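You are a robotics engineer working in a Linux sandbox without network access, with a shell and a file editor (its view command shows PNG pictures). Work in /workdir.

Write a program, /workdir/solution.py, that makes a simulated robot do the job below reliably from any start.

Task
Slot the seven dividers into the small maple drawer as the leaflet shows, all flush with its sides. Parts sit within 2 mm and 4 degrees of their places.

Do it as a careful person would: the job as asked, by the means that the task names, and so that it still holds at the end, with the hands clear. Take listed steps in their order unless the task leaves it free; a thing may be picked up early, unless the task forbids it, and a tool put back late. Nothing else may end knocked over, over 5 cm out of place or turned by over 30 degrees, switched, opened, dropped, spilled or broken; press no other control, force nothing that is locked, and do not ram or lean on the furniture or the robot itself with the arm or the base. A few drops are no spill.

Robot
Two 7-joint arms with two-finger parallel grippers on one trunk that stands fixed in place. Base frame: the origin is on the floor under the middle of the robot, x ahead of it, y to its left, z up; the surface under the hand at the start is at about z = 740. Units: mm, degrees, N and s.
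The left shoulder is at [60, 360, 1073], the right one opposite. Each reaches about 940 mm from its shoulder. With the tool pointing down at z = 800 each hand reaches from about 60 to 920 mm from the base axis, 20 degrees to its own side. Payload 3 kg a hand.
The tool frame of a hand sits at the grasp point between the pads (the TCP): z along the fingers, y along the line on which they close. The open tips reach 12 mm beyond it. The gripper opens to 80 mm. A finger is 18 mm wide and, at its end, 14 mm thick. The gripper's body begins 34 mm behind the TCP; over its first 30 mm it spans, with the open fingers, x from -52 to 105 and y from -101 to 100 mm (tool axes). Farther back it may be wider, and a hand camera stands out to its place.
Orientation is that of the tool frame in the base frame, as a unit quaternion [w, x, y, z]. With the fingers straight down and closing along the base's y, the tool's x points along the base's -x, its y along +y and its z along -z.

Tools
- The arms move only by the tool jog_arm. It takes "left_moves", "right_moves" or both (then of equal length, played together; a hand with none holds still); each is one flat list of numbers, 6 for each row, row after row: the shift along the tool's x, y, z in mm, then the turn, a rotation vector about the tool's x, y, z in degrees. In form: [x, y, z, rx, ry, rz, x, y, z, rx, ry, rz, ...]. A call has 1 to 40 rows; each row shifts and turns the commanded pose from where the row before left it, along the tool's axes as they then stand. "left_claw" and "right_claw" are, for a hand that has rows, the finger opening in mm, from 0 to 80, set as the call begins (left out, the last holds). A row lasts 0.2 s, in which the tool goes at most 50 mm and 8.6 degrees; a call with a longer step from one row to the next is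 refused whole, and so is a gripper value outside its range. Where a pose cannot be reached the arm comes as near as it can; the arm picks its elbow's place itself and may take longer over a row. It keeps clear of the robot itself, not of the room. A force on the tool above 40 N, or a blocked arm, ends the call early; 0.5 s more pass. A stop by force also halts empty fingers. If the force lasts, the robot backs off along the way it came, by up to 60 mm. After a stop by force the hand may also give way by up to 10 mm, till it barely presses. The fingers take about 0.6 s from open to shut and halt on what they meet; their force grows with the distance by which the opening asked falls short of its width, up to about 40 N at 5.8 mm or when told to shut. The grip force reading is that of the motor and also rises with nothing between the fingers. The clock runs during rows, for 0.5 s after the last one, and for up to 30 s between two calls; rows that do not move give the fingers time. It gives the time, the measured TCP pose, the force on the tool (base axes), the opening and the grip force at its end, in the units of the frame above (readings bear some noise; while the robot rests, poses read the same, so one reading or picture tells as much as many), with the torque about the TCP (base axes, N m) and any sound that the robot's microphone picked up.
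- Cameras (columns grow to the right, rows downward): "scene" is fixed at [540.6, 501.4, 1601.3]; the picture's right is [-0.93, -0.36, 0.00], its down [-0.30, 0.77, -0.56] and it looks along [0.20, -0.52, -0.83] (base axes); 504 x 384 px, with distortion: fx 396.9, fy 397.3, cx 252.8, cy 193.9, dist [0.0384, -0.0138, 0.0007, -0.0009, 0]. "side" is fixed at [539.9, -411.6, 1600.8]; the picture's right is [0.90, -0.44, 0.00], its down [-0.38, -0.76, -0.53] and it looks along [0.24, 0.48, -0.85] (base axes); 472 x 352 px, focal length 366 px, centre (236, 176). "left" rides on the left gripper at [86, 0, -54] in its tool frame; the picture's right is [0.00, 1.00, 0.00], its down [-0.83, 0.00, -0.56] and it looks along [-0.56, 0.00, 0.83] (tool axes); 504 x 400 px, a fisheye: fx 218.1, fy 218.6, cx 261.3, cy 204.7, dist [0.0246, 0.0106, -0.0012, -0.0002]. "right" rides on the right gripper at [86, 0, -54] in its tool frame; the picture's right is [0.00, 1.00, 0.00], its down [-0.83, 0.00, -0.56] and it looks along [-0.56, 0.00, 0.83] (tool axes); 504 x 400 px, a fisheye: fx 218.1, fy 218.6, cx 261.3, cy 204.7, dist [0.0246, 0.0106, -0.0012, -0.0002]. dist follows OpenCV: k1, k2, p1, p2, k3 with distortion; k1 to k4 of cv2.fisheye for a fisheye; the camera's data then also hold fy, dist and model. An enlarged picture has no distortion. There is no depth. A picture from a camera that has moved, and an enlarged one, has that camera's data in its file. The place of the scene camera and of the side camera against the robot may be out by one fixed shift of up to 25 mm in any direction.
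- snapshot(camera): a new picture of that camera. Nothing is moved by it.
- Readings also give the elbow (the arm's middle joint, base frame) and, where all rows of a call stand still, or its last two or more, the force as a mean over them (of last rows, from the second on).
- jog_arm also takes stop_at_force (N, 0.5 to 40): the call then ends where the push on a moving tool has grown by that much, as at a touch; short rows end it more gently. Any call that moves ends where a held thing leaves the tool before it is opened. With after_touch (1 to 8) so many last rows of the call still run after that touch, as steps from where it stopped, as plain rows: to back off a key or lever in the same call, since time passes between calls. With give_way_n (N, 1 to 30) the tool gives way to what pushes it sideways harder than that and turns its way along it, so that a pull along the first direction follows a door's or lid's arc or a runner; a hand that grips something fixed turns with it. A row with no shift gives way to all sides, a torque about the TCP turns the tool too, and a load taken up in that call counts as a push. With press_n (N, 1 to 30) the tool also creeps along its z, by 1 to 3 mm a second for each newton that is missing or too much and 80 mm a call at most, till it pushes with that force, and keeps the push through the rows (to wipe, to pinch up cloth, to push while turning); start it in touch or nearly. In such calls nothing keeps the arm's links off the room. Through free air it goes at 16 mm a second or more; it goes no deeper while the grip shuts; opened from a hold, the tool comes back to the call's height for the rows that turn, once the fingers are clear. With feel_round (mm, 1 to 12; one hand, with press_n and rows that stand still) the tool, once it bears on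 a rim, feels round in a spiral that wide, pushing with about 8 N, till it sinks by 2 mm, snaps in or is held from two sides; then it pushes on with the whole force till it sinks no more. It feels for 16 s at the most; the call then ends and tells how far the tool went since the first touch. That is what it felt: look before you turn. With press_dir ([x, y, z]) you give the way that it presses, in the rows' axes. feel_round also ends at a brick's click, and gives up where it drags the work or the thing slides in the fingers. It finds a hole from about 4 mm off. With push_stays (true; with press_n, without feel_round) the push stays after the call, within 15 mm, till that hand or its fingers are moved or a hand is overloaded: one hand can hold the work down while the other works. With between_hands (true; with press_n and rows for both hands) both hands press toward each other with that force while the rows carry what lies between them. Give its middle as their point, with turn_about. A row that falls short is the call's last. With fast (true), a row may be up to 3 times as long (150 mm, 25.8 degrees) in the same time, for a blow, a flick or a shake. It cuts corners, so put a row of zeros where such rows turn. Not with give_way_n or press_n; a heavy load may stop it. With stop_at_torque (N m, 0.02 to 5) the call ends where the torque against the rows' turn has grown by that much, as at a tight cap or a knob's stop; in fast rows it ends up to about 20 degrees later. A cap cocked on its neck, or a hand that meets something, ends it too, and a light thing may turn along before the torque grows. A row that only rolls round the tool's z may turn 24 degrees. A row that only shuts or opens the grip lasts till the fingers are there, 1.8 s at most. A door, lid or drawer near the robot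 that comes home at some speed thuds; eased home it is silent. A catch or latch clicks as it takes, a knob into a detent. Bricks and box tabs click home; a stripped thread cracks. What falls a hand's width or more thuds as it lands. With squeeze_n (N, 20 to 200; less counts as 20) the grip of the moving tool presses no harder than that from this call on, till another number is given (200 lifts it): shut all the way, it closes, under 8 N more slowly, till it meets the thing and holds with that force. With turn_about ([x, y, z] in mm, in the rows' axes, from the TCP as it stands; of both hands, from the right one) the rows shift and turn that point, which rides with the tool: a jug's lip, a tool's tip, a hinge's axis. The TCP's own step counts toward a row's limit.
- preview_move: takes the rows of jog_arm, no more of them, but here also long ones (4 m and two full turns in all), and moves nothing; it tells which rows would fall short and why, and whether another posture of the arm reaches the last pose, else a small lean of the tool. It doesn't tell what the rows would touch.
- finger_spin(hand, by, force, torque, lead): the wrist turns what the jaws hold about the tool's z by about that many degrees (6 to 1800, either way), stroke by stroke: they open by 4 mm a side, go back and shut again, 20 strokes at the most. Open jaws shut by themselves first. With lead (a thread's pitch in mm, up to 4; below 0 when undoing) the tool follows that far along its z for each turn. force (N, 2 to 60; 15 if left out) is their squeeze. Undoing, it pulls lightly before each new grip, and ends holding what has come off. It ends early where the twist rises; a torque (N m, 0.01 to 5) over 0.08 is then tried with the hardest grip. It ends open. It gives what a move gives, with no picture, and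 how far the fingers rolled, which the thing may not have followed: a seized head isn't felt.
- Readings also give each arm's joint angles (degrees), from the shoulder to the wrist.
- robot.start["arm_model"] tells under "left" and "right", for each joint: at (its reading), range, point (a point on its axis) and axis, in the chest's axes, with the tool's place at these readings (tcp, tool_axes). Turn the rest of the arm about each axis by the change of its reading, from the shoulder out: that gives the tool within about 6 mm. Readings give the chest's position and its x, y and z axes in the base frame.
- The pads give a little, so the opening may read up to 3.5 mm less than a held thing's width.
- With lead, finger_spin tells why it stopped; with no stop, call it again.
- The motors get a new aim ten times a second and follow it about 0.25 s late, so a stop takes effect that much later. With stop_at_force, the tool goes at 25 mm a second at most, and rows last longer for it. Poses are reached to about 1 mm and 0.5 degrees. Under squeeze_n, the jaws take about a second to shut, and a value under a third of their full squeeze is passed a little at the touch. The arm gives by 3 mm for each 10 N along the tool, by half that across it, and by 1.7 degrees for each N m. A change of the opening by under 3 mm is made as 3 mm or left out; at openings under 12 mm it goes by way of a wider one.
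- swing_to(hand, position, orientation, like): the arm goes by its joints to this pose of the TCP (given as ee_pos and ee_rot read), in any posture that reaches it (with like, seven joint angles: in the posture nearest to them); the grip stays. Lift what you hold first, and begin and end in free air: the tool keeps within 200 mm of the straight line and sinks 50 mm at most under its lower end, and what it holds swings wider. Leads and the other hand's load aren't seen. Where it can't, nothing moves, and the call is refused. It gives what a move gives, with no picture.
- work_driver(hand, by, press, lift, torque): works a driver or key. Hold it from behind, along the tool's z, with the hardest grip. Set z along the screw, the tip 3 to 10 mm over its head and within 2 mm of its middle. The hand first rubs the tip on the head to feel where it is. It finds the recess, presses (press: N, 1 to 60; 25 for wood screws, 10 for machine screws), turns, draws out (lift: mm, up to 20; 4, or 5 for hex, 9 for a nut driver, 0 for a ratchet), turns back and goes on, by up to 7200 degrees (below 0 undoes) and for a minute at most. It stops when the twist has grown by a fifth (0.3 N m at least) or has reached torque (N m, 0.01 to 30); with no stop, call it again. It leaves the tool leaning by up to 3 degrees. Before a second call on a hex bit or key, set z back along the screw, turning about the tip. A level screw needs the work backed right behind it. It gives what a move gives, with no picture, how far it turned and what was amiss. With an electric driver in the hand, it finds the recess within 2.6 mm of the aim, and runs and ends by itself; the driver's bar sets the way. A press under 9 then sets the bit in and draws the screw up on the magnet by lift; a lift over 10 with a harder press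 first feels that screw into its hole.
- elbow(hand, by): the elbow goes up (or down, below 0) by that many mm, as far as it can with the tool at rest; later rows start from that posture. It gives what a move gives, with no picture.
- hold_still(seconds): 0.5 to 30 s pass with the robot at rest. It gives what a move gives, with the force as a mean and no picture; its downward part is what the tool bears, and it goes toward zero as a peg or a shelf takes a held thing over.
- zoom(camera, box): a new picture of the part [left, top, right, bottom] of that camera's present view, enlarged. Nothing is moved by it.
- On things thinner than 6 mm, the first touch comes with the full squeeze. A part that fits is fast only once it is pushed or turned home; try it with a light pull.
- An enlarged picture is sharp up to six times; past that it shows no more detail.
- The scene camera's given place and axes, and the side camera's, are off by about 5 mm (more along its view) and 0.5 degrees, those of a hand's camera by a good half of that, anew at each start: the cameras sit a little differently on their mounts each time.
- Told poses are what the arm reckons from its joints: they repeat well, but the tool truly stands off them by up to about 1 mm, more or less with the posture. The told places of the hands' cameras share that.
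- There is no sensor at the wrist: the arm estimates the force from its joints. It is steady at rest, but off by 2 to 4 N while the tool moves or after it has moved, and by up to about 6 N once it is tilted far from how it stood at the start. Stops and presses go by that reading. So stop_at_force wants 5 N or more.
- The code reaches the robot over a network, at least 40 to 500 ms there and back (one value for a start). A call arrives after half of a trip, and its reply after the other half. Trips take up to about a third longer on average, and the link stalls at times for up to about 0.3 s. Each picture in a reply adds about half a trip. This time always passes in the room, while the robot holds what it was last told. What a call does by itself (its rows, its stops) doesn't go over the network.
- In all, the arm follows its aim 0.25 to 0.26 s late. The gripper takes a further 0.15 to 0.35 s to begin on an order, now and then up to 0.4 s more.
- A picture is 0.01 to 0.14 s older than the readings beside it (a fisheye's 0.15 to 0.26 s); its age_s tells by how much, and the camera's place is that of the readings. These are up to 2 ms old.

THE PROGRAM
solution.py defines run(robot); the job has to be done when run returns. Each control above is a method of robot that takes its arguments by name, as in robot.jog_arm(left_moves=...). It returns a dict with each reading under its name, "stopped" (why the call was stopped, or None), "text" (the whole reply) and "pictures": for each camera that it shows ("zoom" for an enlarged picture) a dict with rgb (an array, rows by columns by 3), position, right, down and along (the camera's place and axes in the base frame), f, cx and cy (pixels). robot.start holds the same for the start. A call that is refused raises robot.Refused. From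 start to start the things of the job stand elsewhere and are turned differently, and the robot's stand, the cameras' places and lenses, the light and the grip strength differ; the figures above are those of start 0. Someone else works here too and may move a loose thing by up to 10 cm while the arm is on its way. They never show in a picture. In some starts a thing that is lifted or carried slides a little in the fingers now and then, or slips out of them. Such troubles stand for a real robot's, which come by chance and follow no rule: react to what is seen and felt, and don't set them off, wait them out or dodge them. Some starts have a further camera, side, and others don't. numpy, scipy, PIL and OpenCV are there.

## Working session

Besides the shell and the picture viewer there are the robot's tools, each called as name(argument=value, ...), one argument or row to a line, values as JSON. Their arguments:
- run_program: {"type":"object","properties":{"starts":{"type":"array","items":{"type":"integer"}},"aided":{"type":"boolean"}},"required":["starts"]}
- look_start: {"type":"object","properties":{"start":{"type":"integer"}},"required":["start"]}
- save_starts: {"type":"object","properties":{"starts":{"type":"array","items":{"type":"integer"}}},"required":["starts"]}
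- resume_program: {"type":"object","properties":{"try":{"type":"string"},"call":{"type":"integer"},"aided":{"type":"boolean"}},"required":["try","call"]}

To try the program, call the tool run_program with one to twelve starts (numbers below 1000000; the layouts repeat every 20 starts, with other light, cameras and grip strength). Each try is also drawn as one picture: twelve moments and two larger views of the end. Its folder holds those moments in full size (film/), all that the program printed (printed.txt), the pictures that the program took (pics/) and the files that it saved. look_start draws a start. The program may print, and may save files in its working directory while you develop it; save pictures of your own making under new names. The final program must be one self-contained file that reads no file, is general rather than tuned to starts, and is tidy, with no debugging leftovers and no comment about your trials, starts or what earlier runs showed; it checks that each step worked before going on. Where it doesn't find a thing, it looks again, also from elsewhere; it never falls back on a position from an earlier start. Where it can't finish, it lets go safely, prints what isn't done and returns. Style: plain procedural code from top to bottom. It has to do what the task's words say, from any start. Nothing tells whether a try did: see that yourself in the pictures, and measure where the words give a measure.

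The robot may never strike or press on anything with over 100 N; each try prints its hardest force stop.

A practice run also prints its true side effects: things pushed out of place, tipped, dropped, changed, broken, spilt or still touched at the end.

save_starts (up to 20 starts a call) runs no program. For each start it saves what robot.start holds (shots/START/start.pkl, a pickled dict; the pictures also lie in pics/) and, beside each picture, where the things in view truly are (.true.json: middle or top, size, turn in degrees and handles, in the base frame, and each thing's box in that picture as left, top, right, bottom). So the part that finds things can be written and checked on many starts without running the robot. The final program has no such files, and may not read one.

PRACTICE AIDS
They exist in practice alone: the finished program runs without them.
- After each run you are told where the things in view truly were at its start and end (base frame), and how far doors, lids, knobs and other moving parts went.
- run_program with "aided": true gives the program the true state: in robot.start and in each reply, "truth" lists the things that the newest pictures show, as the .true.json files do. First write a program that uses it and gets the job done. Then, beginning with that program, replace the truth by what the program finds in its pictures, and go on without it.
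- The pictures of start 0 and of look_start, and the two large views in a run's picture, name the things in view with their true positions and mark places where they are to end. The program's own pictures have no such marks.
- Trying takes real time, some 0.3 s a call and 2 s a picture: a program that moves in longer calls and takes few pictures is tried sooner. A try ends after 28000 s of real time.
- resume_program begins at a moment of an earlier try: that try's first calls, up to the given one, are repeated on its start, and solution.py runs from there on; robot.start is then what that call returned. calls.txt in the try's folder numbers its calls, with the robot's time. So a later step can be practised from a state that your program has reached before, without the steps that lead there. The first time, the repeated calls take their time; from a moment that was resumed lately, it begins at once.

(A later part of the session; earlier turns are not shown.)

```bash
cd /workdir && cat src/d_find.py src/e_plan.py
```

```text
# ---------------------------------------------------------------- finding the things

# How far a fit may move a thing (mm and degrees), and how far off it seeks edges in each of its rounds (mm).
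LOOSE = [6, 6, 6, 0.6, 0.6, 2]
RESTING = [3, 3, 1.5, 0.15, 0.15, 1]
STANDING = [1.5, 1.5, 1.0, 1.0, 0.15, 0.7]
JITTER = [0.25, 0.25, 0.25, 0.04, 0.04, 0.04]
WIDE, FINE, ROUGH = [5, 4, 3, 2, 1.5, 1], [2.5, 2, 1.5, 1, 1, 1], [5, 4, 3, 2.4, 2.4, 2.4]


def evidence(thing):
    return (thing["match"] - 0.3) * thing["seen"]


def surroundings(job, thing):
    return [other for other in job["holders"] if other is not thing]


def best_fit(view, thing, poses, others, spread):
    tries = [dict(thing, pose=pose) for pose in poses]
    for trial in tries:
        fit([view], [trial] + others, [spread], WIDE if thing["kind"] == "drawer" else ROUGH)
    return max(tries, key=evidence)


def recognise(job, view, thing, radius=130, held=()):
    """Follow the drawer or a board from where it was last; if it isn't there, search round about. True if seen."""
    others, last = surroundings(job, thing) + list(held), upright(thing["pose"])
    best = best_fit(view, thing, [last], others, RESTING)
    if best["match"] < 0.65:
        guesses = candidates(view, thing["shape"], last[:3, 3], radius, heading(last) + np.arange(-36, 37, 2.0), 2.5, 4)
        best = best_fit(view, thing, [upright(best["pose"])] + guesses, others, RESTING)
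    seen = best["match"] > 0.5 and best["seen"] > 100
    if seen:
        thing["pose"] = best["pose"]
    return seen


def look_for(job, hand, thing, held=None):
    """Look from above, and from other sides if need be. True if the thing was found."""
    x, y = thing["pose"][:2, 3]
    for back, aside, height in ((100, 0, 220), (60, 90, 290), (60, -90, 290), (200, 0, 330)):
        travel(job, hand, level(within_reach(hand, (x - back, y + aside, job["table"] + height), 740)) @ DOWN)
        view = take_view(job, hand)
        in_hand = [divider(held["kind"], view["tool"] @ DOWN @ held["grip"])] if held else []
        if recognise(job, view, thing, 180, in_hand):
            return True
    return False


def sightings_of_drawer(job, hand, start):
    """Views of the empty drawer from several sides, each with the drawer as that view alone shows it."""
    side, drawer = SIDE[hand], holder("drawer", [], np.eye(4))
    travel(job, hand, level(start) @ DOWN)
    view = take_view(job, hand)
    middle = np.array([700, 50, job["table"] + RIM_OVER_TABLE])
    guesses = candidates(view, drawer["shape"], middle, 330, np.arange(-180, 180, 2.5), 3, 4)
    pairs = [(view, best_fit(view, drawer, guesses, [], LOOSE))]
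    if pairs[0][1]["match"] < 0.55:
        return []
    middle, yaw = pairs[0][1]["pose"][:3, 3], heading(pairs[0][1]["pose"])
    for turn, tilt, x, y, z, limit in ((0, -30, -90, 40, 120, 760), (0, 22, -20, 60, 150, 690),
                                       (-75, 0, -20, 90, 140, 750), (75, 0, -20, 20, 140, 750)):
        spot = within_reach(hand, middle + (x, y * side, z), limit)
        travel(job, hand, level(spot, turn * side) @ frame(turn=(0, tilt, 0)) @ DOWN)
        view = take_view(job, hand)
        guesses = [guess for dz in (-4, 4)
                   for guess in candidates(view, drawer["shape"], middle + (0, 0, dz), 22, yaw + np.arange(-1, 2), 2, 3)]
        pairs.append((view, best_fit(view, drawer, guesses, [], LOOSE)))
    return [pair for pair in pairs if pair[1]["match"] > 0.55]


def calibrate(job, hand):
    """Find the drawer, and by it where the hand's camera truly sits. Returns the drawer, or None."""
    corners = np.array(list(itertools.product((-120, 120), (-120, 120), (0,))), float)
    for x, y, z in ((600, 200, 300), (520, 100, 330), (680, 120, 330), (600, 20, 260)):
        pairs = sightings_of_drawer(job, hand, (x, y * SIDE[hand], job["table"] + z))
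        if len(pairs) < 4:
            continue

        def misfit(x):
            fix, mean = frame(x[:3], x[3:6]), carry(pairs[0][1]["pose"] @ frame(x[6:9], x[9:]), corners)
            gaps = [carry(view["eye"] @ fix @ inverse(view["eye"]) @ seen["pose"], corners) - mean for view, seen in pairs]
            return np.r_[np.ravel(gaps), x[:6] / [5, 5, 10, 0.5, 0.5, 0.5]]

        solved = least_squares(misfit, np.zeros(12), loss="soft_l1", f_scale=0.5)
        fix, views = frame(solved.x[:3], solved.x[3:6]), [view for view, _ in pairs]
        drawer = holder("drawer", [], pairs[0][1]["pose"] @ frame(solved.x[6:9], solved.x[9:]))
        for view in views:
            view["eye"] = view["eye"] @ fix
        rest = fit(views, [drawer], [[3, 3, 3, 0.3, 0.3, 1]], FINE,
                   [(views, [3, 3, 3, 0.2, 0.2, 0.2])] + [([view], JITTER) for view in views])[1]
        if drawer["match"] > 0.6 and abs(solved.fun[:-6]).max() < 3:
            job["lens"][hand] = job["lens"][hand] @ fix @ frame(rest[:3], rest[3:])
            return drawer
    return None


def find_in_hand(views, part):
    """Where a held divider now sits. It can pivot between the pads and slide along them, nothing else."""
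    hand_pose, tries = views[0]["tool"] @ DOWN, []
    for slide, pitch in itertools.product((0, -2.5, -5, -8, 2.5), (0, -2, 2, -4, 4, -7, 7)):
        trial = divider(part["kind"], hand_pose @ frame((0, 0, slide), (0, pitch, 0)) @ part["grip"])
        fit(views, [trial], [[1.5, 0.3, 1.2, 0.02, 2, 0.2] if slide else [0.3, 0.3, 0.08, 0.02, 2, 0.2]], FINE)
        trial["score"] *= 0.9 if slide else 1
        tries.append(trial)
    best = max(tries, key=lambda trial: trial["score"])
    if best["match"] > 0.5:
        part["grip"] = inverse(hand_pose) @ best["pose"]
    part["pose"] = hand_pose @ part["grip"]
    return best["match"] > 0.5


# ---------------------------------------------------------------- reach, and drawing the drawer near

PICK_REACH, SEAT_REACH, ARM_REACH = 785.0, 762.0, 790.0


def near_side(drawer):
    """The quarter turn of the drawer's frame whose -x side faces the robot."""
    return -90 * round(heading(drawer["pose"]) / 90)


def pull_direction(job):
    """The way toward the robot on which the drawer keeps clear of the boards."""
    drawer = job["drawer"]
    outline = carry(drawer["pose"], drawer["shape"]["points"][drawer["shape"]["points"][:, 2] == -RIM_OVER_TABLE])
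    options = []
    for turn in range(-12, 13, 2):
        way = -level((0, 0, 0), heading(drawer["pose"]) + near_side(drawer) + turn)[:3, 0]
        swept = np.concatenate([outline + s * way for s in range(20, 181, 20)])
        room = min((abs(carry(inverse(board["pose"]), swept)[:, :2]) - (137.5, 82.5)).max(1).min() for board in job["boards"])
        options.append((min(room, 12) - 0.3 * abs(turn), way))
    return max(options, key=lambda option: option[0])[1]


def pull_needed(hand, spot, way):
    return next((s for s in range(0, 300, 5) if stretch(hand, spot + s * way) <= SEAT_REACH), 300)


def plan(job):
    """For each seat that is still empty, in the leaflet's order: a hand, a divider, and how far to pull the drawer."""
    drawer, way, steps = job["drawer"], pull_direction(job), []

    def cheapest(source, seat):
        board, part = source
        start, goal = (board["pose"] @ seat_pose(part[1]))[:3, 3], (drawer["pose"] @ seat_pose(seat))[:3, 3]
        options = []
        for hand in HANDS:
            pull = pull_needed(hand, goal, way)
            cost = pull + 20 * max(0, stretch(hand, start) - PICK_REACH) + 0.1 * (stretch(hand, start) + stretch(hand, goal))
            options.append({"hand": hand, "board": board, "part": part, "seat": seat, "pull": pull, "cost": cost})
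        return min(options, key=lambda option: option["cost"])

    for kind, seats in LEAFLET:
        empty = [seat for seat in seats if (kind, seat) not in drawer["parts"]]
        sources = [(board, part) for board in job["boards"] for part in board["parts"] if part[0] == kind]
        orders = [[cheapest(*pair) for pair in zip(order, empty)] for order in itertools.permutations(sources)]
        steps += min(orders, key=lambda order: sum(step["cost"] ** 2 for step in order))
    return steps


def shove(job, hand, contact, claw, shift):
    """Slide the drawer by shift with the sides of the fingers, set down at contact (x, y, z, yaw in its frame)."""
    drawer = job["drawer"]
    take_turn(job, hand)
    for _ in range(3):
        start = upright(drawer["pose"]) @ level(contact[:3], contact[3]) @ DOWN
        travel(job, hand, raised(start, 70), claw=claw)
        if not (recognise(job, take_view(job, hand), drawer) or look_for(job, hand, drawer)):
            return False
        before, start = drawer["pose"][:3, 3], upright(drawer["pose"]) @ level(contact[:3], contact[3]) @ DOWN
        if np.linalg.norm(job["aim"][hand][:3, 3] - raised(start, 70)[:3, 3]) < 10:
            break
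    else:
        return False
    way = shift / np.linalg.norm(shift)
    move(job, hand, raised(start, 42))
    if not move(job, hand, start, step=5, stop_at_force=10):
        move(job, hand, frame(shift + 7 * way) @ start, step=5, stop_at_force=30)
        drawer["pose"] = frame(job["aim"][hand][:3, 3] - start[:3, 3] - 7 * way) @ drawer["pose"]
        move(job, hand, frame(-6 * way) @ job["aim"][hand])
    travel(job, hand, raised(job["aim"][hand], 100))
    if not (recognise(job, take_view(job, hand), drawer) or look_for(job, hand, drawer)):
        return False
    job["pulled"] = job["pulled"] + (drawer["pose"][:3, 3] - before) * (1, 1, 0)
    return np.linalg.norm(drawer["pose"][:3, 3] - before - shift) < 20


def nearer_hand(job):
    return min(HANDS, key=lambda hand: stretch(hand, job["drawer"]["pose"][:3, 3]))


def draw_near(job, hand, distance):
    """Pull the drawer toward the robot with the shut fingers inside its near wall, in line with its weight."""
    turn = near_side(job["drawer"]) % 360
    contact = {0: (-103, 0), 90: (-25, -97), 180: (103, 0), 270: (-25, 97)}[turn]
    return shove(job, hand, (*contact, -3, turn), 0, pull_direction(job) * distance)


def push_back(job):
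    """Push the drawer back to just short of where it stood, with the open fingers outside its near wall."""
    for _ in range(3):
        distance, turn = np.linalg.norm(job["pulled"]), near_side(job["drawer"]) % 360
        if distance < 30:
            return True
        contact = {0: (-192, 0, 14), 90: (-25, -143, -3), 180: (149, 0, -3), 270: (-25, 143, -3)}[turn]
        shove(job, nearer_hand(job), (*contact, turn), 46, -job["pulled"] * (distance - 12) / distance)
    return np.linalg.norm(job["pulled"]) < 45
```

```bash
cd /workdir && cat src/f_work.py src/dev.py; cat off.py vm.py truth.py t_plan.py
```

```text
# ---------------------------------------------------------------- taking and slotting a divider

GRIP_DEPTH, TILT = 6.0, 7.0


def refill(thing, parts):
    thing.update(holder(thing["kind"], parts, thing["pose"]))


def holding(job, hand):
    return 6 < reading(job, hand, "grip_width") < 12


def hand_turns(job, step):
    """Half turns (0 or 180) of the hand against the divider and of the divider against its seat."""
    hand, (kind, rack_seat) = step["hand"], step["part"]
    ends = step["board"]["pose"] @ seat_pose(rack_seat), job["drawer"]["pose"] @ seat_pose(step["seat"])

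    def cost(turns):
        poses = ends[0] @ level((0, 0, 0), turns[0]), ends[1] @ level((0, 0, 0), sum(turns))
        return sum(10 * max(0, abs(wrist_turn(hand, pose @ DOWN)) - 140) + abs(wrist_turn(hand, pose @ DOWN))
                   + max(0, abs(heading(pose)) - 110) for pose in poses)

    return min(itertools.product((0, 180), (0,) if kind == "long" else (0, 180)), key=cost)


def grasp_pose(hand, pose, turn):
    """The middle of the top edge, or a little nearer where the arm is at its limit."""
    pose = upright(pose)
    nearer = np.clip(stretch(hand, pose[:3, 3]) - 775, 0, 14) * np.sign(pose[:2, 0] @ (SHOULDER[hand] - pose[:2, 3]))
    return pose @ level((nearer, 0, -GRIP_DEPTH), turn) @ DOWN


def take(job, step, turn):
    """Lift the step's divider out of its board. Returns it, or None."""
    hand, board, (kind, seat) = step["hand"], step["board"], step["part"]
    above = raised(grasp_pose(hand, board["pose"] @ seat_pose(seat), turn), 58)
    travel(job, hand, above, claw=36)
    view = take_view(job, hand)
    if not recognise(job, view, board):
        look_for(job, hand, board)
        return None
    part = divider(kind, board["pose"] @ seat_pose(seat))
    if np.linalg.norm(raised(grasp_pose(hand, part["pose"], turn), 58)[:3, 3] - above[:3, 3]) > 12:
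        return None
    rest = [other for other in board["parts"] if other != step["part"]]
    ends = carry(upright(view["tool"] @ DOWN), [[-min(HALF_LENGTH[kind], 100), 0, -52], [HALF_LENGTH[kind], 0, -52]])
    fit([view, close_up(job, view, ends, 12)], [part, holder("board", rest, board["pose"]), job["drawer"]], [STANDING], FINE)
    if part["match"] < 0.5:
        look_for(job, hand, board)
        return None
    grasp = grasp_pose(hand, part["pose"], turn)
    move(job, hand, raised(grasp, 28))
    if not move(job, hand, grasp, grasp, step=5, stop_at_force=10):
        set_grip(job, hand, 0)
    if not holding(job, hand):
        set_grip(job, hand, 30)
        travel(job, hand, above)
        return None
    sits = inverse(tool_pose(job, hand) @ DOWN) @ part["pose"]
    pitch = twist(sits @ level((0, 0, 0), -turn))[4]
    part["grip"] = frame((sits[0, 3], 0, sits[2, 3]), (0, pitch, 0)) @ level((0, 0, 0), turn)
    move(job, hand, raised(grasp, 22), step=6)
    refill(board, rest)
    return part


def held_at(part, place, along, across, heights):
    """The tool pose that puts the two lower corners across (mm) beside their grooves and at heights over the rim."""
    half = HALF_LENGTH[part["kind"]]
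    yaw, pitch = np.degrees(np.array([across[1] - across[0], heights[0] - heights[1]]) / (2 * half))
    corner = place @ level((along - half, across[0], heights[0]), yaw) @ frame(turn=(0, pitch, 0))
    return corner @ frame((half, 0, HEIGHT)) @ inverse(part["grip"]) @ DOWN


def check_held(job, hand, part, closely=False):
    """Look at the held divider and the drawer. Returns the heights of its lower corners over the rim, or None."""
    view = take_view(job, hand)
    views = [view]
    if closely:
        views.append(close_up(job, view, carry(view["tool"], [[-15, 0, -6], [58, 0, -6]]), 14))
    if not (holding(job, hand) and find_in_hand(views, part) and recognise(job, view, job["drawer"], held=[part])):
        return None
    half = HALF_LENGTH[part["kind"]]
    return carry(inverse(job["drawer"]["pose"]) @ part["pose"], [[-half, 0, -HEIGHT], [half, 0, -HEIGHT]])[:, 2]


def sway(width, start, end):
    """Sideways offsets and heights with which a corner feels along the rim for its groove and sinks into it."""
    rows = np.arange(1, 33)
    aside = np.interp(rows, [0, 1.5, 4.5, 9, 15, 21, 25.5, 28.5, 30], [0, 0.5, -0.5, 1, -1, 1, -0.5, 0.5, 0])
    return zip(rows, width * aside, np.interp(rows, [0, 6, 22, 30], [start, -1.6, -3, end]))


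def enter(job, hand, part, seat, effort):
    """Bring first one end and then the other into its groove. Returns the corners' heights, or None."""
    width = (1.8 if part["kind"] == "short" else 2.5) + 0.7 * effort
    place = job["drawer"]["pose"] @ seat
    clear = 1.0 + 0.4 * effort
    poses = way_between(hand, job["aim"][hand], held_at(part, place, clear, (0, 0), (2, 2 + TILT)), 5)
    poses += [held_at(part, place, np.interp(row, [22, 28], [clear, 0.4]), (y, y), (z, z + TILT))
              for row, y, z in sway(width, 0.5, -5)]
    jog(job, hand, poses, stop_at_force=18)
    heights = check_held(job, hand, part)
    if heights is None or heights[0] > -2.5:
        return None
    place = job["drawer"]["pose"] @ seat
    push = -0.5 - 0.5 * effort
    poses = [held_at(part, place, push, (0, 0), (-5.5, 2))]
    poses += [held_at(part, place, np.interp(row, [22, 26], [push, 0]), (0, y), (-5.5, z))
              for row, y, z in sway(width, 2, -6)]
    jog(job, hand, poses, stop_at_force=18)
    heights = check_held(job, hand, part)
    return None if heights is None or heights.max() > -3 else heights


def lower(job, hand, part, seat, heights):
    """Slide an entered divider down to the floor, wiggling it where the slots meet or it sticks. True if it is down."""
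    for effort in range(5):
        place, depth = job["drawer"]["pose"] @ seat, -heights.mean()
        at_lap = part["kind"] in ("long", "cross down") and depth < LAP_DEPTH + 2
        start = max(depth - 2, 5) if effort else depth
        catch = LAP_DEPTH - 1 if at_lap and (depth > LAP_DEPTH - 3 or not effort) else start
        spots = [(0, 0, 0, d) for d in np.linspace(start, catch, int(abs(catch - start) / 4) + 2)]
        if at_lap or effort:
            for turns in np.arange(1, 25) / 8:
                size, angle = (0.9 + 0.3 * effort) * min(1, 3 * turns, 9 - 3 * turns), 2 * np.pi * turns
                spots.append((size * np.cos(angle), size * np.sin(angle * 7 / 6), size * np.sin(angle * 5 / 6),
                              min(catch + 2.5 * turns ** 0.6, HEIGHT + 1)))
        spots += [(0, 0, 0, d) for d in np.arange(spots[-1][3] + 1.5, HEIGHT + 1, 2.5)] + [(0, 0, 0, HEIGHT + 2)] * 3
        jog(job, hand, [held_at(part, place, x, (a, b), (-d, -d)) for x, a, b, d in spots], stop_at_force=14 + 3 * effort)
        heights = check_held(job, hand, part)
        if heights is None or heights.max() > -2:
            return False
        if heights.max() < 1.1 - HEIGHT:
            return True
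    return False


def slot_in(job, hand, part, seat):
    """Carry a held divider to its seat and slide it home. True if it is down."""
    drawer, effort = job["drawer"], 0
    for _ in range(8):
        hover = held_at(part, upright(drawer["pose"]) @ seat, 1, (0, 0), (28, 28 + TILT))
        if stretch(hand, hover[:3, 3]) > ARM_REACH:
            other = HANDS[1 - HANDS.index(hand)]
            draw_near(job, other, pull_needed(hand, hover[:3, 3], pull_direction(job)) + 10)
            take_turn(job, hand)
            continue
        travel(job, hand, hover)
        if check_held(job, hand, part, closely=True) is None:
            if not (holding(job, hand) and look_for(job, hand, drawer, part)):
                return False
            continue
        if np.linalg.norm(held_at(part, drawer["pose"] @ seat, 1, (0, 0), (28, 28 + TILT))[:3, 3] - hover[:3, 3]) > 8:
            continue
        heights = enter(job, hand, part, seat, min(effort, 3))
        if heights is not None and lower(job, hand, part, seat, heights):
            return True
        effort += 1
        here = job["aim"][hand]
        move(job, hand, raised(here, max(0, hover[2, 3] - here[2, 3])), step=5)
    return False


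def let_go(job, hand):
    set_grip(job, hand, 24)
    travel(job, hand, raised(job["aim"][hand], 70))


def run(robot):
    job = {"robot": robot, "reply": robot.start, "table": 740.0, "working": "right", "pulled": np.zeros(3), "holders": []}
    job["aim"] = {hand: tool_pose(job, hand) for hand in HANDS}
    job["mount"] = {hand: inverse(job["aim"][hand]) @ camera_pose(robot.start["pictures"][hand]) for hand in HANDS}
    job["lens"], job["boards"] = dict(job["mount"]), []
    for hand in HANDS:
        take_turn(job, hand)
        job["drawer"] = calibrate(job, hand)
        if job["drawer"] is None:
            print("Not done: the drawer was not found.")
            return
        x, y, z = job["drawer"]["pose"][:3, 3]
        job["table"] = z - RIM_OVER_TABLE
        parts = [(kind, (along, across, 0)) for kind, along, across in RACKS[hand]]
        job["boards"].append(holder("board", parts, level((x, y + 270 * SIDE[hand], job["table"] + RACK_OVER_TABLE))))
        job["holders"] = [job["drawer"]] + job["boards"]
        if not look_for(job, hand, job["boards"][-1]):
            print(f"Not done: the {hand} board of dividers was not found.")
            return
    for _ in range(20):
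        steps = plan(job)
        if not steps:
            break
        step, hand = steps[0], steps[0]["hand"]
        if step["pull"] > 15:
            draw_near(job, nearer_hand(job), max(later["pull"] for later in steps) + 5)
            continue
        take_turn(job, hand)
        turns = hand_turns(job, step)
        part = take(job, step, turns[0])
        if part is None:
            continue
        if not slot_in(job, hand, part, seat_pose(step["seat"]) @ level((0, 0, 0), turns[1])):
            print("Not done:", part["kind"])
            return
        let_go(job, hand)
        refill(job["drawer"], job["drawer"]["parts"] + [(part["kind"], step["seat"])])
        recognise(job, take_view(job, hand), job["drawer"])
    push_back(job)
    park(job, job["working"])


# ---- development only
import pickle as _pk, time as _time
np.set_printoptions(precision=2, suppress=True, linewidth=200)
_count = [0]; _J = [None]
_take_view = take_view
def take_view(job, hand, box=None):
    v = _take_view(job, hand, box); _count[0] += 1; _J[0] = job
    _pk.dump({k: x for k, x in v.items() if k != 'smooth'}, open(f"v{_count[0]:03d}.pkl", "wb"))
    return v
def _p(pose): return twist(upright(pose))[[0, 1, 2, 5]]
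_calls = [0]
_jog = jog
def jog(job, hand, poses, claw=None, **o):
    r = _jog(job, hand, poses, claw, **o)
    if r: print(f"   !! t={job['reply']['t']} {hand} {r[:150]} F {reading(job,hand,'contact_force')} w {reading(job,hand,'grip_width')} at {reading(job,hand,'ee_pos')}")
    return r
_travel = travel
def travel(job, hand, goal, claw=None):
    r = _travel(job, hand, goal, claw)
    if not r: print('   !! travel short', hand, _p(goal @ DOWN), twist(inverse(goal) @ tool_pose(job, hand)), round(stretch(hand, goal[:3, 3])))
    return r
_best_fit = best_fit; _last = {}
def best_fit(view, thing, poses, others, spread):
    r = _best_fit(view, thing, poses, others, spread); _last.update(r, n=len(poses))
    if spread is LOOSE: print(f"   v{_count[0]} sight {r['match']:.2f}/{r['seen']} {_p(r['pose'])}")
    return r
_recognise = recognise
def recognise(job, view, thing, radius=130, held=()):
    old = thing['pose']; r = _recognise(job, view, thing, radius, held); d = twist(inverse(upright(old)) @ upright(_last['pose']))
    _last['text'] = f"{thing['kind']} {_last['match']:.2f}/{_last['seen']}{' searched' if _last['n']>1 else ''} d {d[[0,1,2,5]]}"
    if not held or not r or abs(d).max() > 4: print(f"   v{_count[0]} t={job['reply']['t']} {view['hand']} {'' if r else '!! NOT '}seen {_last['text']} at {_p(_last['pose'])}{' !! MOVED' if abs(d).max()>8 else ''}")
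    return r
_calibrate = calibrate
def calibrate(job, hand):
    r = _calibrate(job, hand)
    print('calibrate', hand, twist(inverse(job['mount'][hand]) @ job['lens'][hand]), r and (_p(r['pose']), round(r['match'], 2)))
    return r
_fit = fit; _fits = []
def fit(views, things, spreads, reaches, shifts=()):
    r = _fit(views, things, spreads, reaches, shifts); _fits.append(things[0]); del _fits[:-40]
    if spreads[0] is STANDING: print(f"   v{_count[0]} standing {things[0]['kind']} {things[0]['match']:.2f}/{things[0]['seen']} {r[0]}")
    return r
_find_in_hand = find_in_hand
def find_in_hand(views, part):
    g = part['grip']; r = _find_in_hand(views, part); b = max([t for t in _fits if t['kind'] == part['kind']][-35:], key=lambda t: t['score'])
    t = twist(part['grip'] @ level((0, 0, 0), 180 * (part['grip'][0, 0] < 0)))
    part['text'] = f"grip {t[[0,1,2,4,5]]} m {b['match']:.2f} s {b['score']:.2f}{' !! SLID' if np.linalg.norm((part['grip']-g)[:3,3])>1 else ''}"
    return r
_seat = [None]
_check_held = check_held
def check_held(job, hand, part, closely=False):
    r = _check_held(job, hand, part, closely); place = job['drawer']['pose'] @ _seat[0]; L = HALF_LENGTH[part['kind']]
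    e = carry(inverse(place) @ part['pose'], [[-L, 0, -55], [L, 0, -55]])
    print(f"   v{_count[0]} t={job['reply']['t']} {'!! FAIL ' if r is None else ''}x {e[:,0].mean():.1f} y {e[:,1].round(1)} z {e[:,2].round(1)} F {(place[:3,:3].T@reading(job,hand,'contact_force')).round(1)} | {part.get('text')} | {_last.get('text')} | miss {twist(inverse(job['aim'][hand])@tool_pose(job,hand)).round(1)}")
    return r
_slot_in = slot_in
def slot_in(job, hand, part, seat):
    _seat[0] = seat
    return _slot_in(job, hand, part, seat)
_take = take
def take(job, step, turn):
    print(f"== t={job['reply']['t']} {step['hand']} {step['part']} -> {step['seat']} turn {turn} pull {step['pull']} cpu {_time.process_time():.0f}")
    r = _take(job, step, turn)
    print('   taken' if r else '   !! not taken', reading(job, step['hand'], 'grip_width'), reading(job, step['hand'], 'grip_force'), r and twist(r['grip']))
    return r
_shove = shove
def shove(job, hand, contact, claw, shift):
    print('== shove', hand, contact, shift); r = _shove(job, hand, contact, claw, shift); print('   shoved', r, job['pulled'], _p(job['drawer']['pose']))
    return r
import glob
for _f in sorted(glob.glob('/workdir/src/[a-z]_*.py')): exec(open(_f).read())
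import pickle,glob,time,sys
np.set_printoptions(precision=2,suppress=True,linewidth=170)
def load(d,n): 
    v=pickle.load(open(glob.glob(f'{d}/v{n:03d}*.pkl')[0],'rb')); v['smooth']=cv2.GaussianBlur(v['rgb'].astype(np.float32),(0,0),0.6); return v
def overlay(v,things,sc=2):
    im=cv2.resize(v['rgb'][:,:,::-1],None,fx=sc,fy=sc,interpolation=cv2.INTER_CUBIC)
    for t in things:
        P=carry(t['pose'],t['shape']['points']); P=P[in_sight(v,P,things)]
        for u in project(v,carry(inverse(v['eye']),P)): cv2.circle(im,tuple((((u+.5)*sc-.5)*16).astype(int)),14,(255,0,0) if t['kind']=='drawer' else (0,0,255),-1,cv2.LINE_AA,4)
    return im
def sheet(ims,cols,out='/workdir/tmp/a.png'):
    H=max(i.shape[0] for i in ims); W=max(i.shape[1] for i in ims)
    ims=[np.pad(i,((0,H-i.shape[0]),(0,W-i.shape[1]),(0,0))) for i in ims]
    while len(ims)%cols: ims.append(np.zeros_like(ims[0]))
    cv2.imwrite(out,np.vstack([np.hstack(ims[r:r+cols]) for r in range(0,len(ims),cols)]))
import sys,cv2,pickle,glob,numpy as np
# vm.py out cols scale dir n n n ...
out=sys.argv[1]; cols=int(sys.argv[2]); sc=float(sys.argv[3]); d=sys.argv[4]; ims=[]
for n in sys.argv[5:]:
    f=glob.glob(f'{d}/v{int(n):03d}*.pkl')[0]; im=pickle.load(open(f,'rb'))['rgb'][:,:,::-1]
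    im=cv2.resize(im,None,fx=sc,fy=sc,interpolation=cv2.INTER_CUBIC if sc>=1 else cv2.INTER_AREA)
    cv2.putText(im,f.split('/')[-1][:-4],(4,14),0,0.45,(0,0,255),1); ims.append(im)
H=max(i.shape[0] for i in ims); W=max(i.shape[1] for i in ims)
ims=[np.pad(i,((0,H-i.shape[0]),(0,W-i.shape[1]),(0,0))) for i in ims]
while len(ims)%cols: ims.append(np.zeros_like(ims[0]))
cv2.imwrite(out,np.vstack([np.hstack(ims[r:r+cols]) for r in range(0,len(ims),cols)]))
import json,glob,numpy as np
def truth(s):
    th={}
    for f in glob.glob(f'/workdir/shots/{s%20}/pics/*.true.json'):
        for t in json.load(open(f))['things']: th[(t['name'],tuple(t['centre']))]=t
    th=sorted(th.values(),key=lambda t:(-t['centre'][1]))
    d=[t for t in th if 'maple' in t['name']][0]; a=np.radians(d['yaw']+90)
    c=np.array(d['centre'][:2])+21.5*np.array([np.cos(a),np.sin(a)])
    return c,a,[t for t in th if t['name'].endswith('divider')],th
from off import *
from truth import truth
for s in range(20):
    c,a,dv,th=truth(s); job={'drawer':holder('drawer',[],level((*c,804),np.degrees(a)))}
    b=[t for t in th if 'board' in t['name']]
    if len(b)<2: continue
    job['boards']=[holder('board',[(k,(x,y,0)) for k,x,y in RACKS[h]],level((*t['centre'][:2],801),t['yaw']+90)) for h,t in zip(HANDS,b)]
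    st=plan(job); w=pull_direction(job)
    print(s,round(np.degrees(np.arctan2(-w[1],-w[0]))-np.degrees(a)),[(x['hand'][0],x['pull'],round(stretch(x['hand'],(x['board']['pose']@seat_pose(x['part'][1]))[:3,3])),hand_turns(job,x)) for x in st])
v=load('runs/006_start19',14); z=load('runs/006_start19',16)
part=divider('cross up',np.eye(4)); part['grip']=frame((-.5,-.4,5.6)); t=time.time(); print(find_in_hand([v,z],part),twist(part['grip']),time.time()-t)
```

run_program(
  starts=[19],
)

```text
start 19: the program ran to its end; ended at 656 s after 253 calls; force stops 0; side effects: none; picture: runs/010_start19/film.png
truly, at the start (base frame, mm): small maple drawer middle [603.0, -11.0, 782.0], turned -89.0 degrees; cross divider middle [571.0, 201.0, 773.0], turned -7.0 degrees; long divider middle [578.0, 256.0, 773.0], turned -7.0 degrees; long divider middle [595.0, -265.0, 773.0], turned 0.0 degrees; cross divider middle [595.0, -210.0, 773.0], turned 0.0 degrees; short divider middle [525.0, 318.0, 773.0], turned -7.0 degrees; short divider middle [535.0, -320.0, 773.0], turned 0.0 degrees; short divider middle [655.0, -320.0, 773.0], turned 0.0 degrees; left divider board middle [578.0, 256.0, 751.0], turned -97.0 degrees; right divider board middle [595.0, -265.0, 751.0], turned -90.0 degrees; drawer leaflet middle [873.0, 0.0, 873.0], turned -90.0 degrees
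truly, at the end (base frame, mm): 
m 0.95 s 0.57 | drawer 0.87/1105 d [ 0.1  -0.13 -0.18 -0.02] | miss [ 0.4 -0.2  0.1  0.2 -0.  -0. ]
   v91 t=565.2 x -0.9 y [0.5 0.5] z [-6.2 -0.2] F [2.1 1.4 1.4] | grip [ 0.08  0.54  4.8  -0.84  0.15] m 0.82 s 0.44 !! SLID | drawer 0.80/977 d [-0.3   0.19 -0.04  0.  ] | miss [-0.1  0.9 -0.1 -0.1  0.   0. ]
   v92 t=573.4 x -0.8 y [-0.   0.3] z [-4.4 -4.3] F [2.6 1.4 0.3] | grip [-1.13  0.51  6.53 -1.45  0.18] m 0.85 s 0.58 !! SLID | drawer 0.83/975 d [ 0.08 -0.18  0.09 -0.09] | miss [ 0.3  0.1  0.3 -0.2  0.1 -0.1]
   v93 t=580.1 x 1.1 y [-0.3 -0.3] z [-55.3 -53.5] F [2.2 4.8 8.8] | grip [-1.19  0.51  6.53 -3.23  0.15] m 0.52 s 0.32 | drawer 0.79/473 d [-0.29  0.29  0.36  0.08] | miss [ 0.  -0.2 -2.7 -0.2  0.3 -0.1]
   v94 t=587.5 x -1.3 y [-0.1  0.1] z [-53.9 -55.3] F [3.  1.  6.2] | grip [-1.2   0.42  6.54 -1.92  0.11] m 0.52 s 0.37 | drawer 0.81/479 d [-0.03  0.02 -0.02  0.03] | miss [ 0.2  0.2 -2.3  0.2 -0.1 -0.2]
   v95 t=592.9 right seen drawer 0.85/1102 d [ 0.4  -0.19 -0.13 -0.03] at [626.01  -7.91 803.89   1.95]
== t=592.9 right ('short', (-60, -55, 0)) -> (88.25, 0, 0) turn 0 pull 0 cpu 51
   v96 t=598.5 right seen board 0.71/242 d [ 0.18  0.4   0.14 -0.04] at [ 595.27 -264.69  801.01    0.05]
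   v97 standing short 0.82/90 [-0.1   0.3   0.48  0.09 -0.    0.09]
   taken 8.5 21.5 [-0.48  0.    5.67  0.   -0.02  0.  ]
   v99 t=612.6 x 1.4 y [0.5 0.6] z [27.8 35.1] F [0.4 4.  1.2] | grip [-0.17  0.6   5.7  -0.23  0.24] m 0.95 s 0.56 | drawer 0.76/1033 d [ 0.3   0.02 -0.57 -0.04] | miss [-0.2 -0.   0.5 -0.  -0.1  0.1]
   v100 t=622.7 x 1.9 y [0.  0.2] z [-5.1  4.5] F [-0.9  1.5  2.6] | grip [-1.03  0.61  7.79 -2.61  0.3 ] m 0.85 s 0.53 !! SLID | drawer 0.81/950 d [-0.07  0.12 -0.13 -0.02] | miss [-0.5  0.2  1.1  0.1  0.3 -0.1]
   v101 t=630.9 x -0.6 y [ 0.2 -0.1] z [-6.7 -7.9] F [0.3 2.3 2.2] | grip [-1.54  0.56  6.8  -2.21  0.27] m 0.83 s 0.54 !! SLID | drawer 0.78/1032 d [-0.04 -0.13  0.44  0.02] | miss [-0.4 -0.   0.2 -0.   0.2  0.2]
   v102 t=637.2 x -0.6 y [-0.2 -0.2] z [-53.4 -54. ] F [-6.3  2.4  9.4] | grip [-1.45  0.5   6.81 -1.73  0.29] m 0.71 s 0.46 | drawer 0.82/705 d [ 0.02  0.19 -0.37 -0.06] | miss [ 0.3 -0.  -3.1  0.1 -0.1  0. ]
   v103 t=644.6 x 0.1 y [ 0.  -0.1] z [-54.2 -54.1] F [-4.   1.4  6.8] | grip [-1.43  0.53  6.81 -1.79  0.28] m 0.79 s 0.47 | drawer 0.83/676 d [-0.12  0.1   0.   -0.  ] | miss [ 0.2 -0.1 -2.7 -0.1  0.   0. ]
   v104 t=650.0 right seen drawer 0.80/1148 d [ 0.19 -0.34  0.33 -0.01] at [626.29  -7.94 803.6    1.83]
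```

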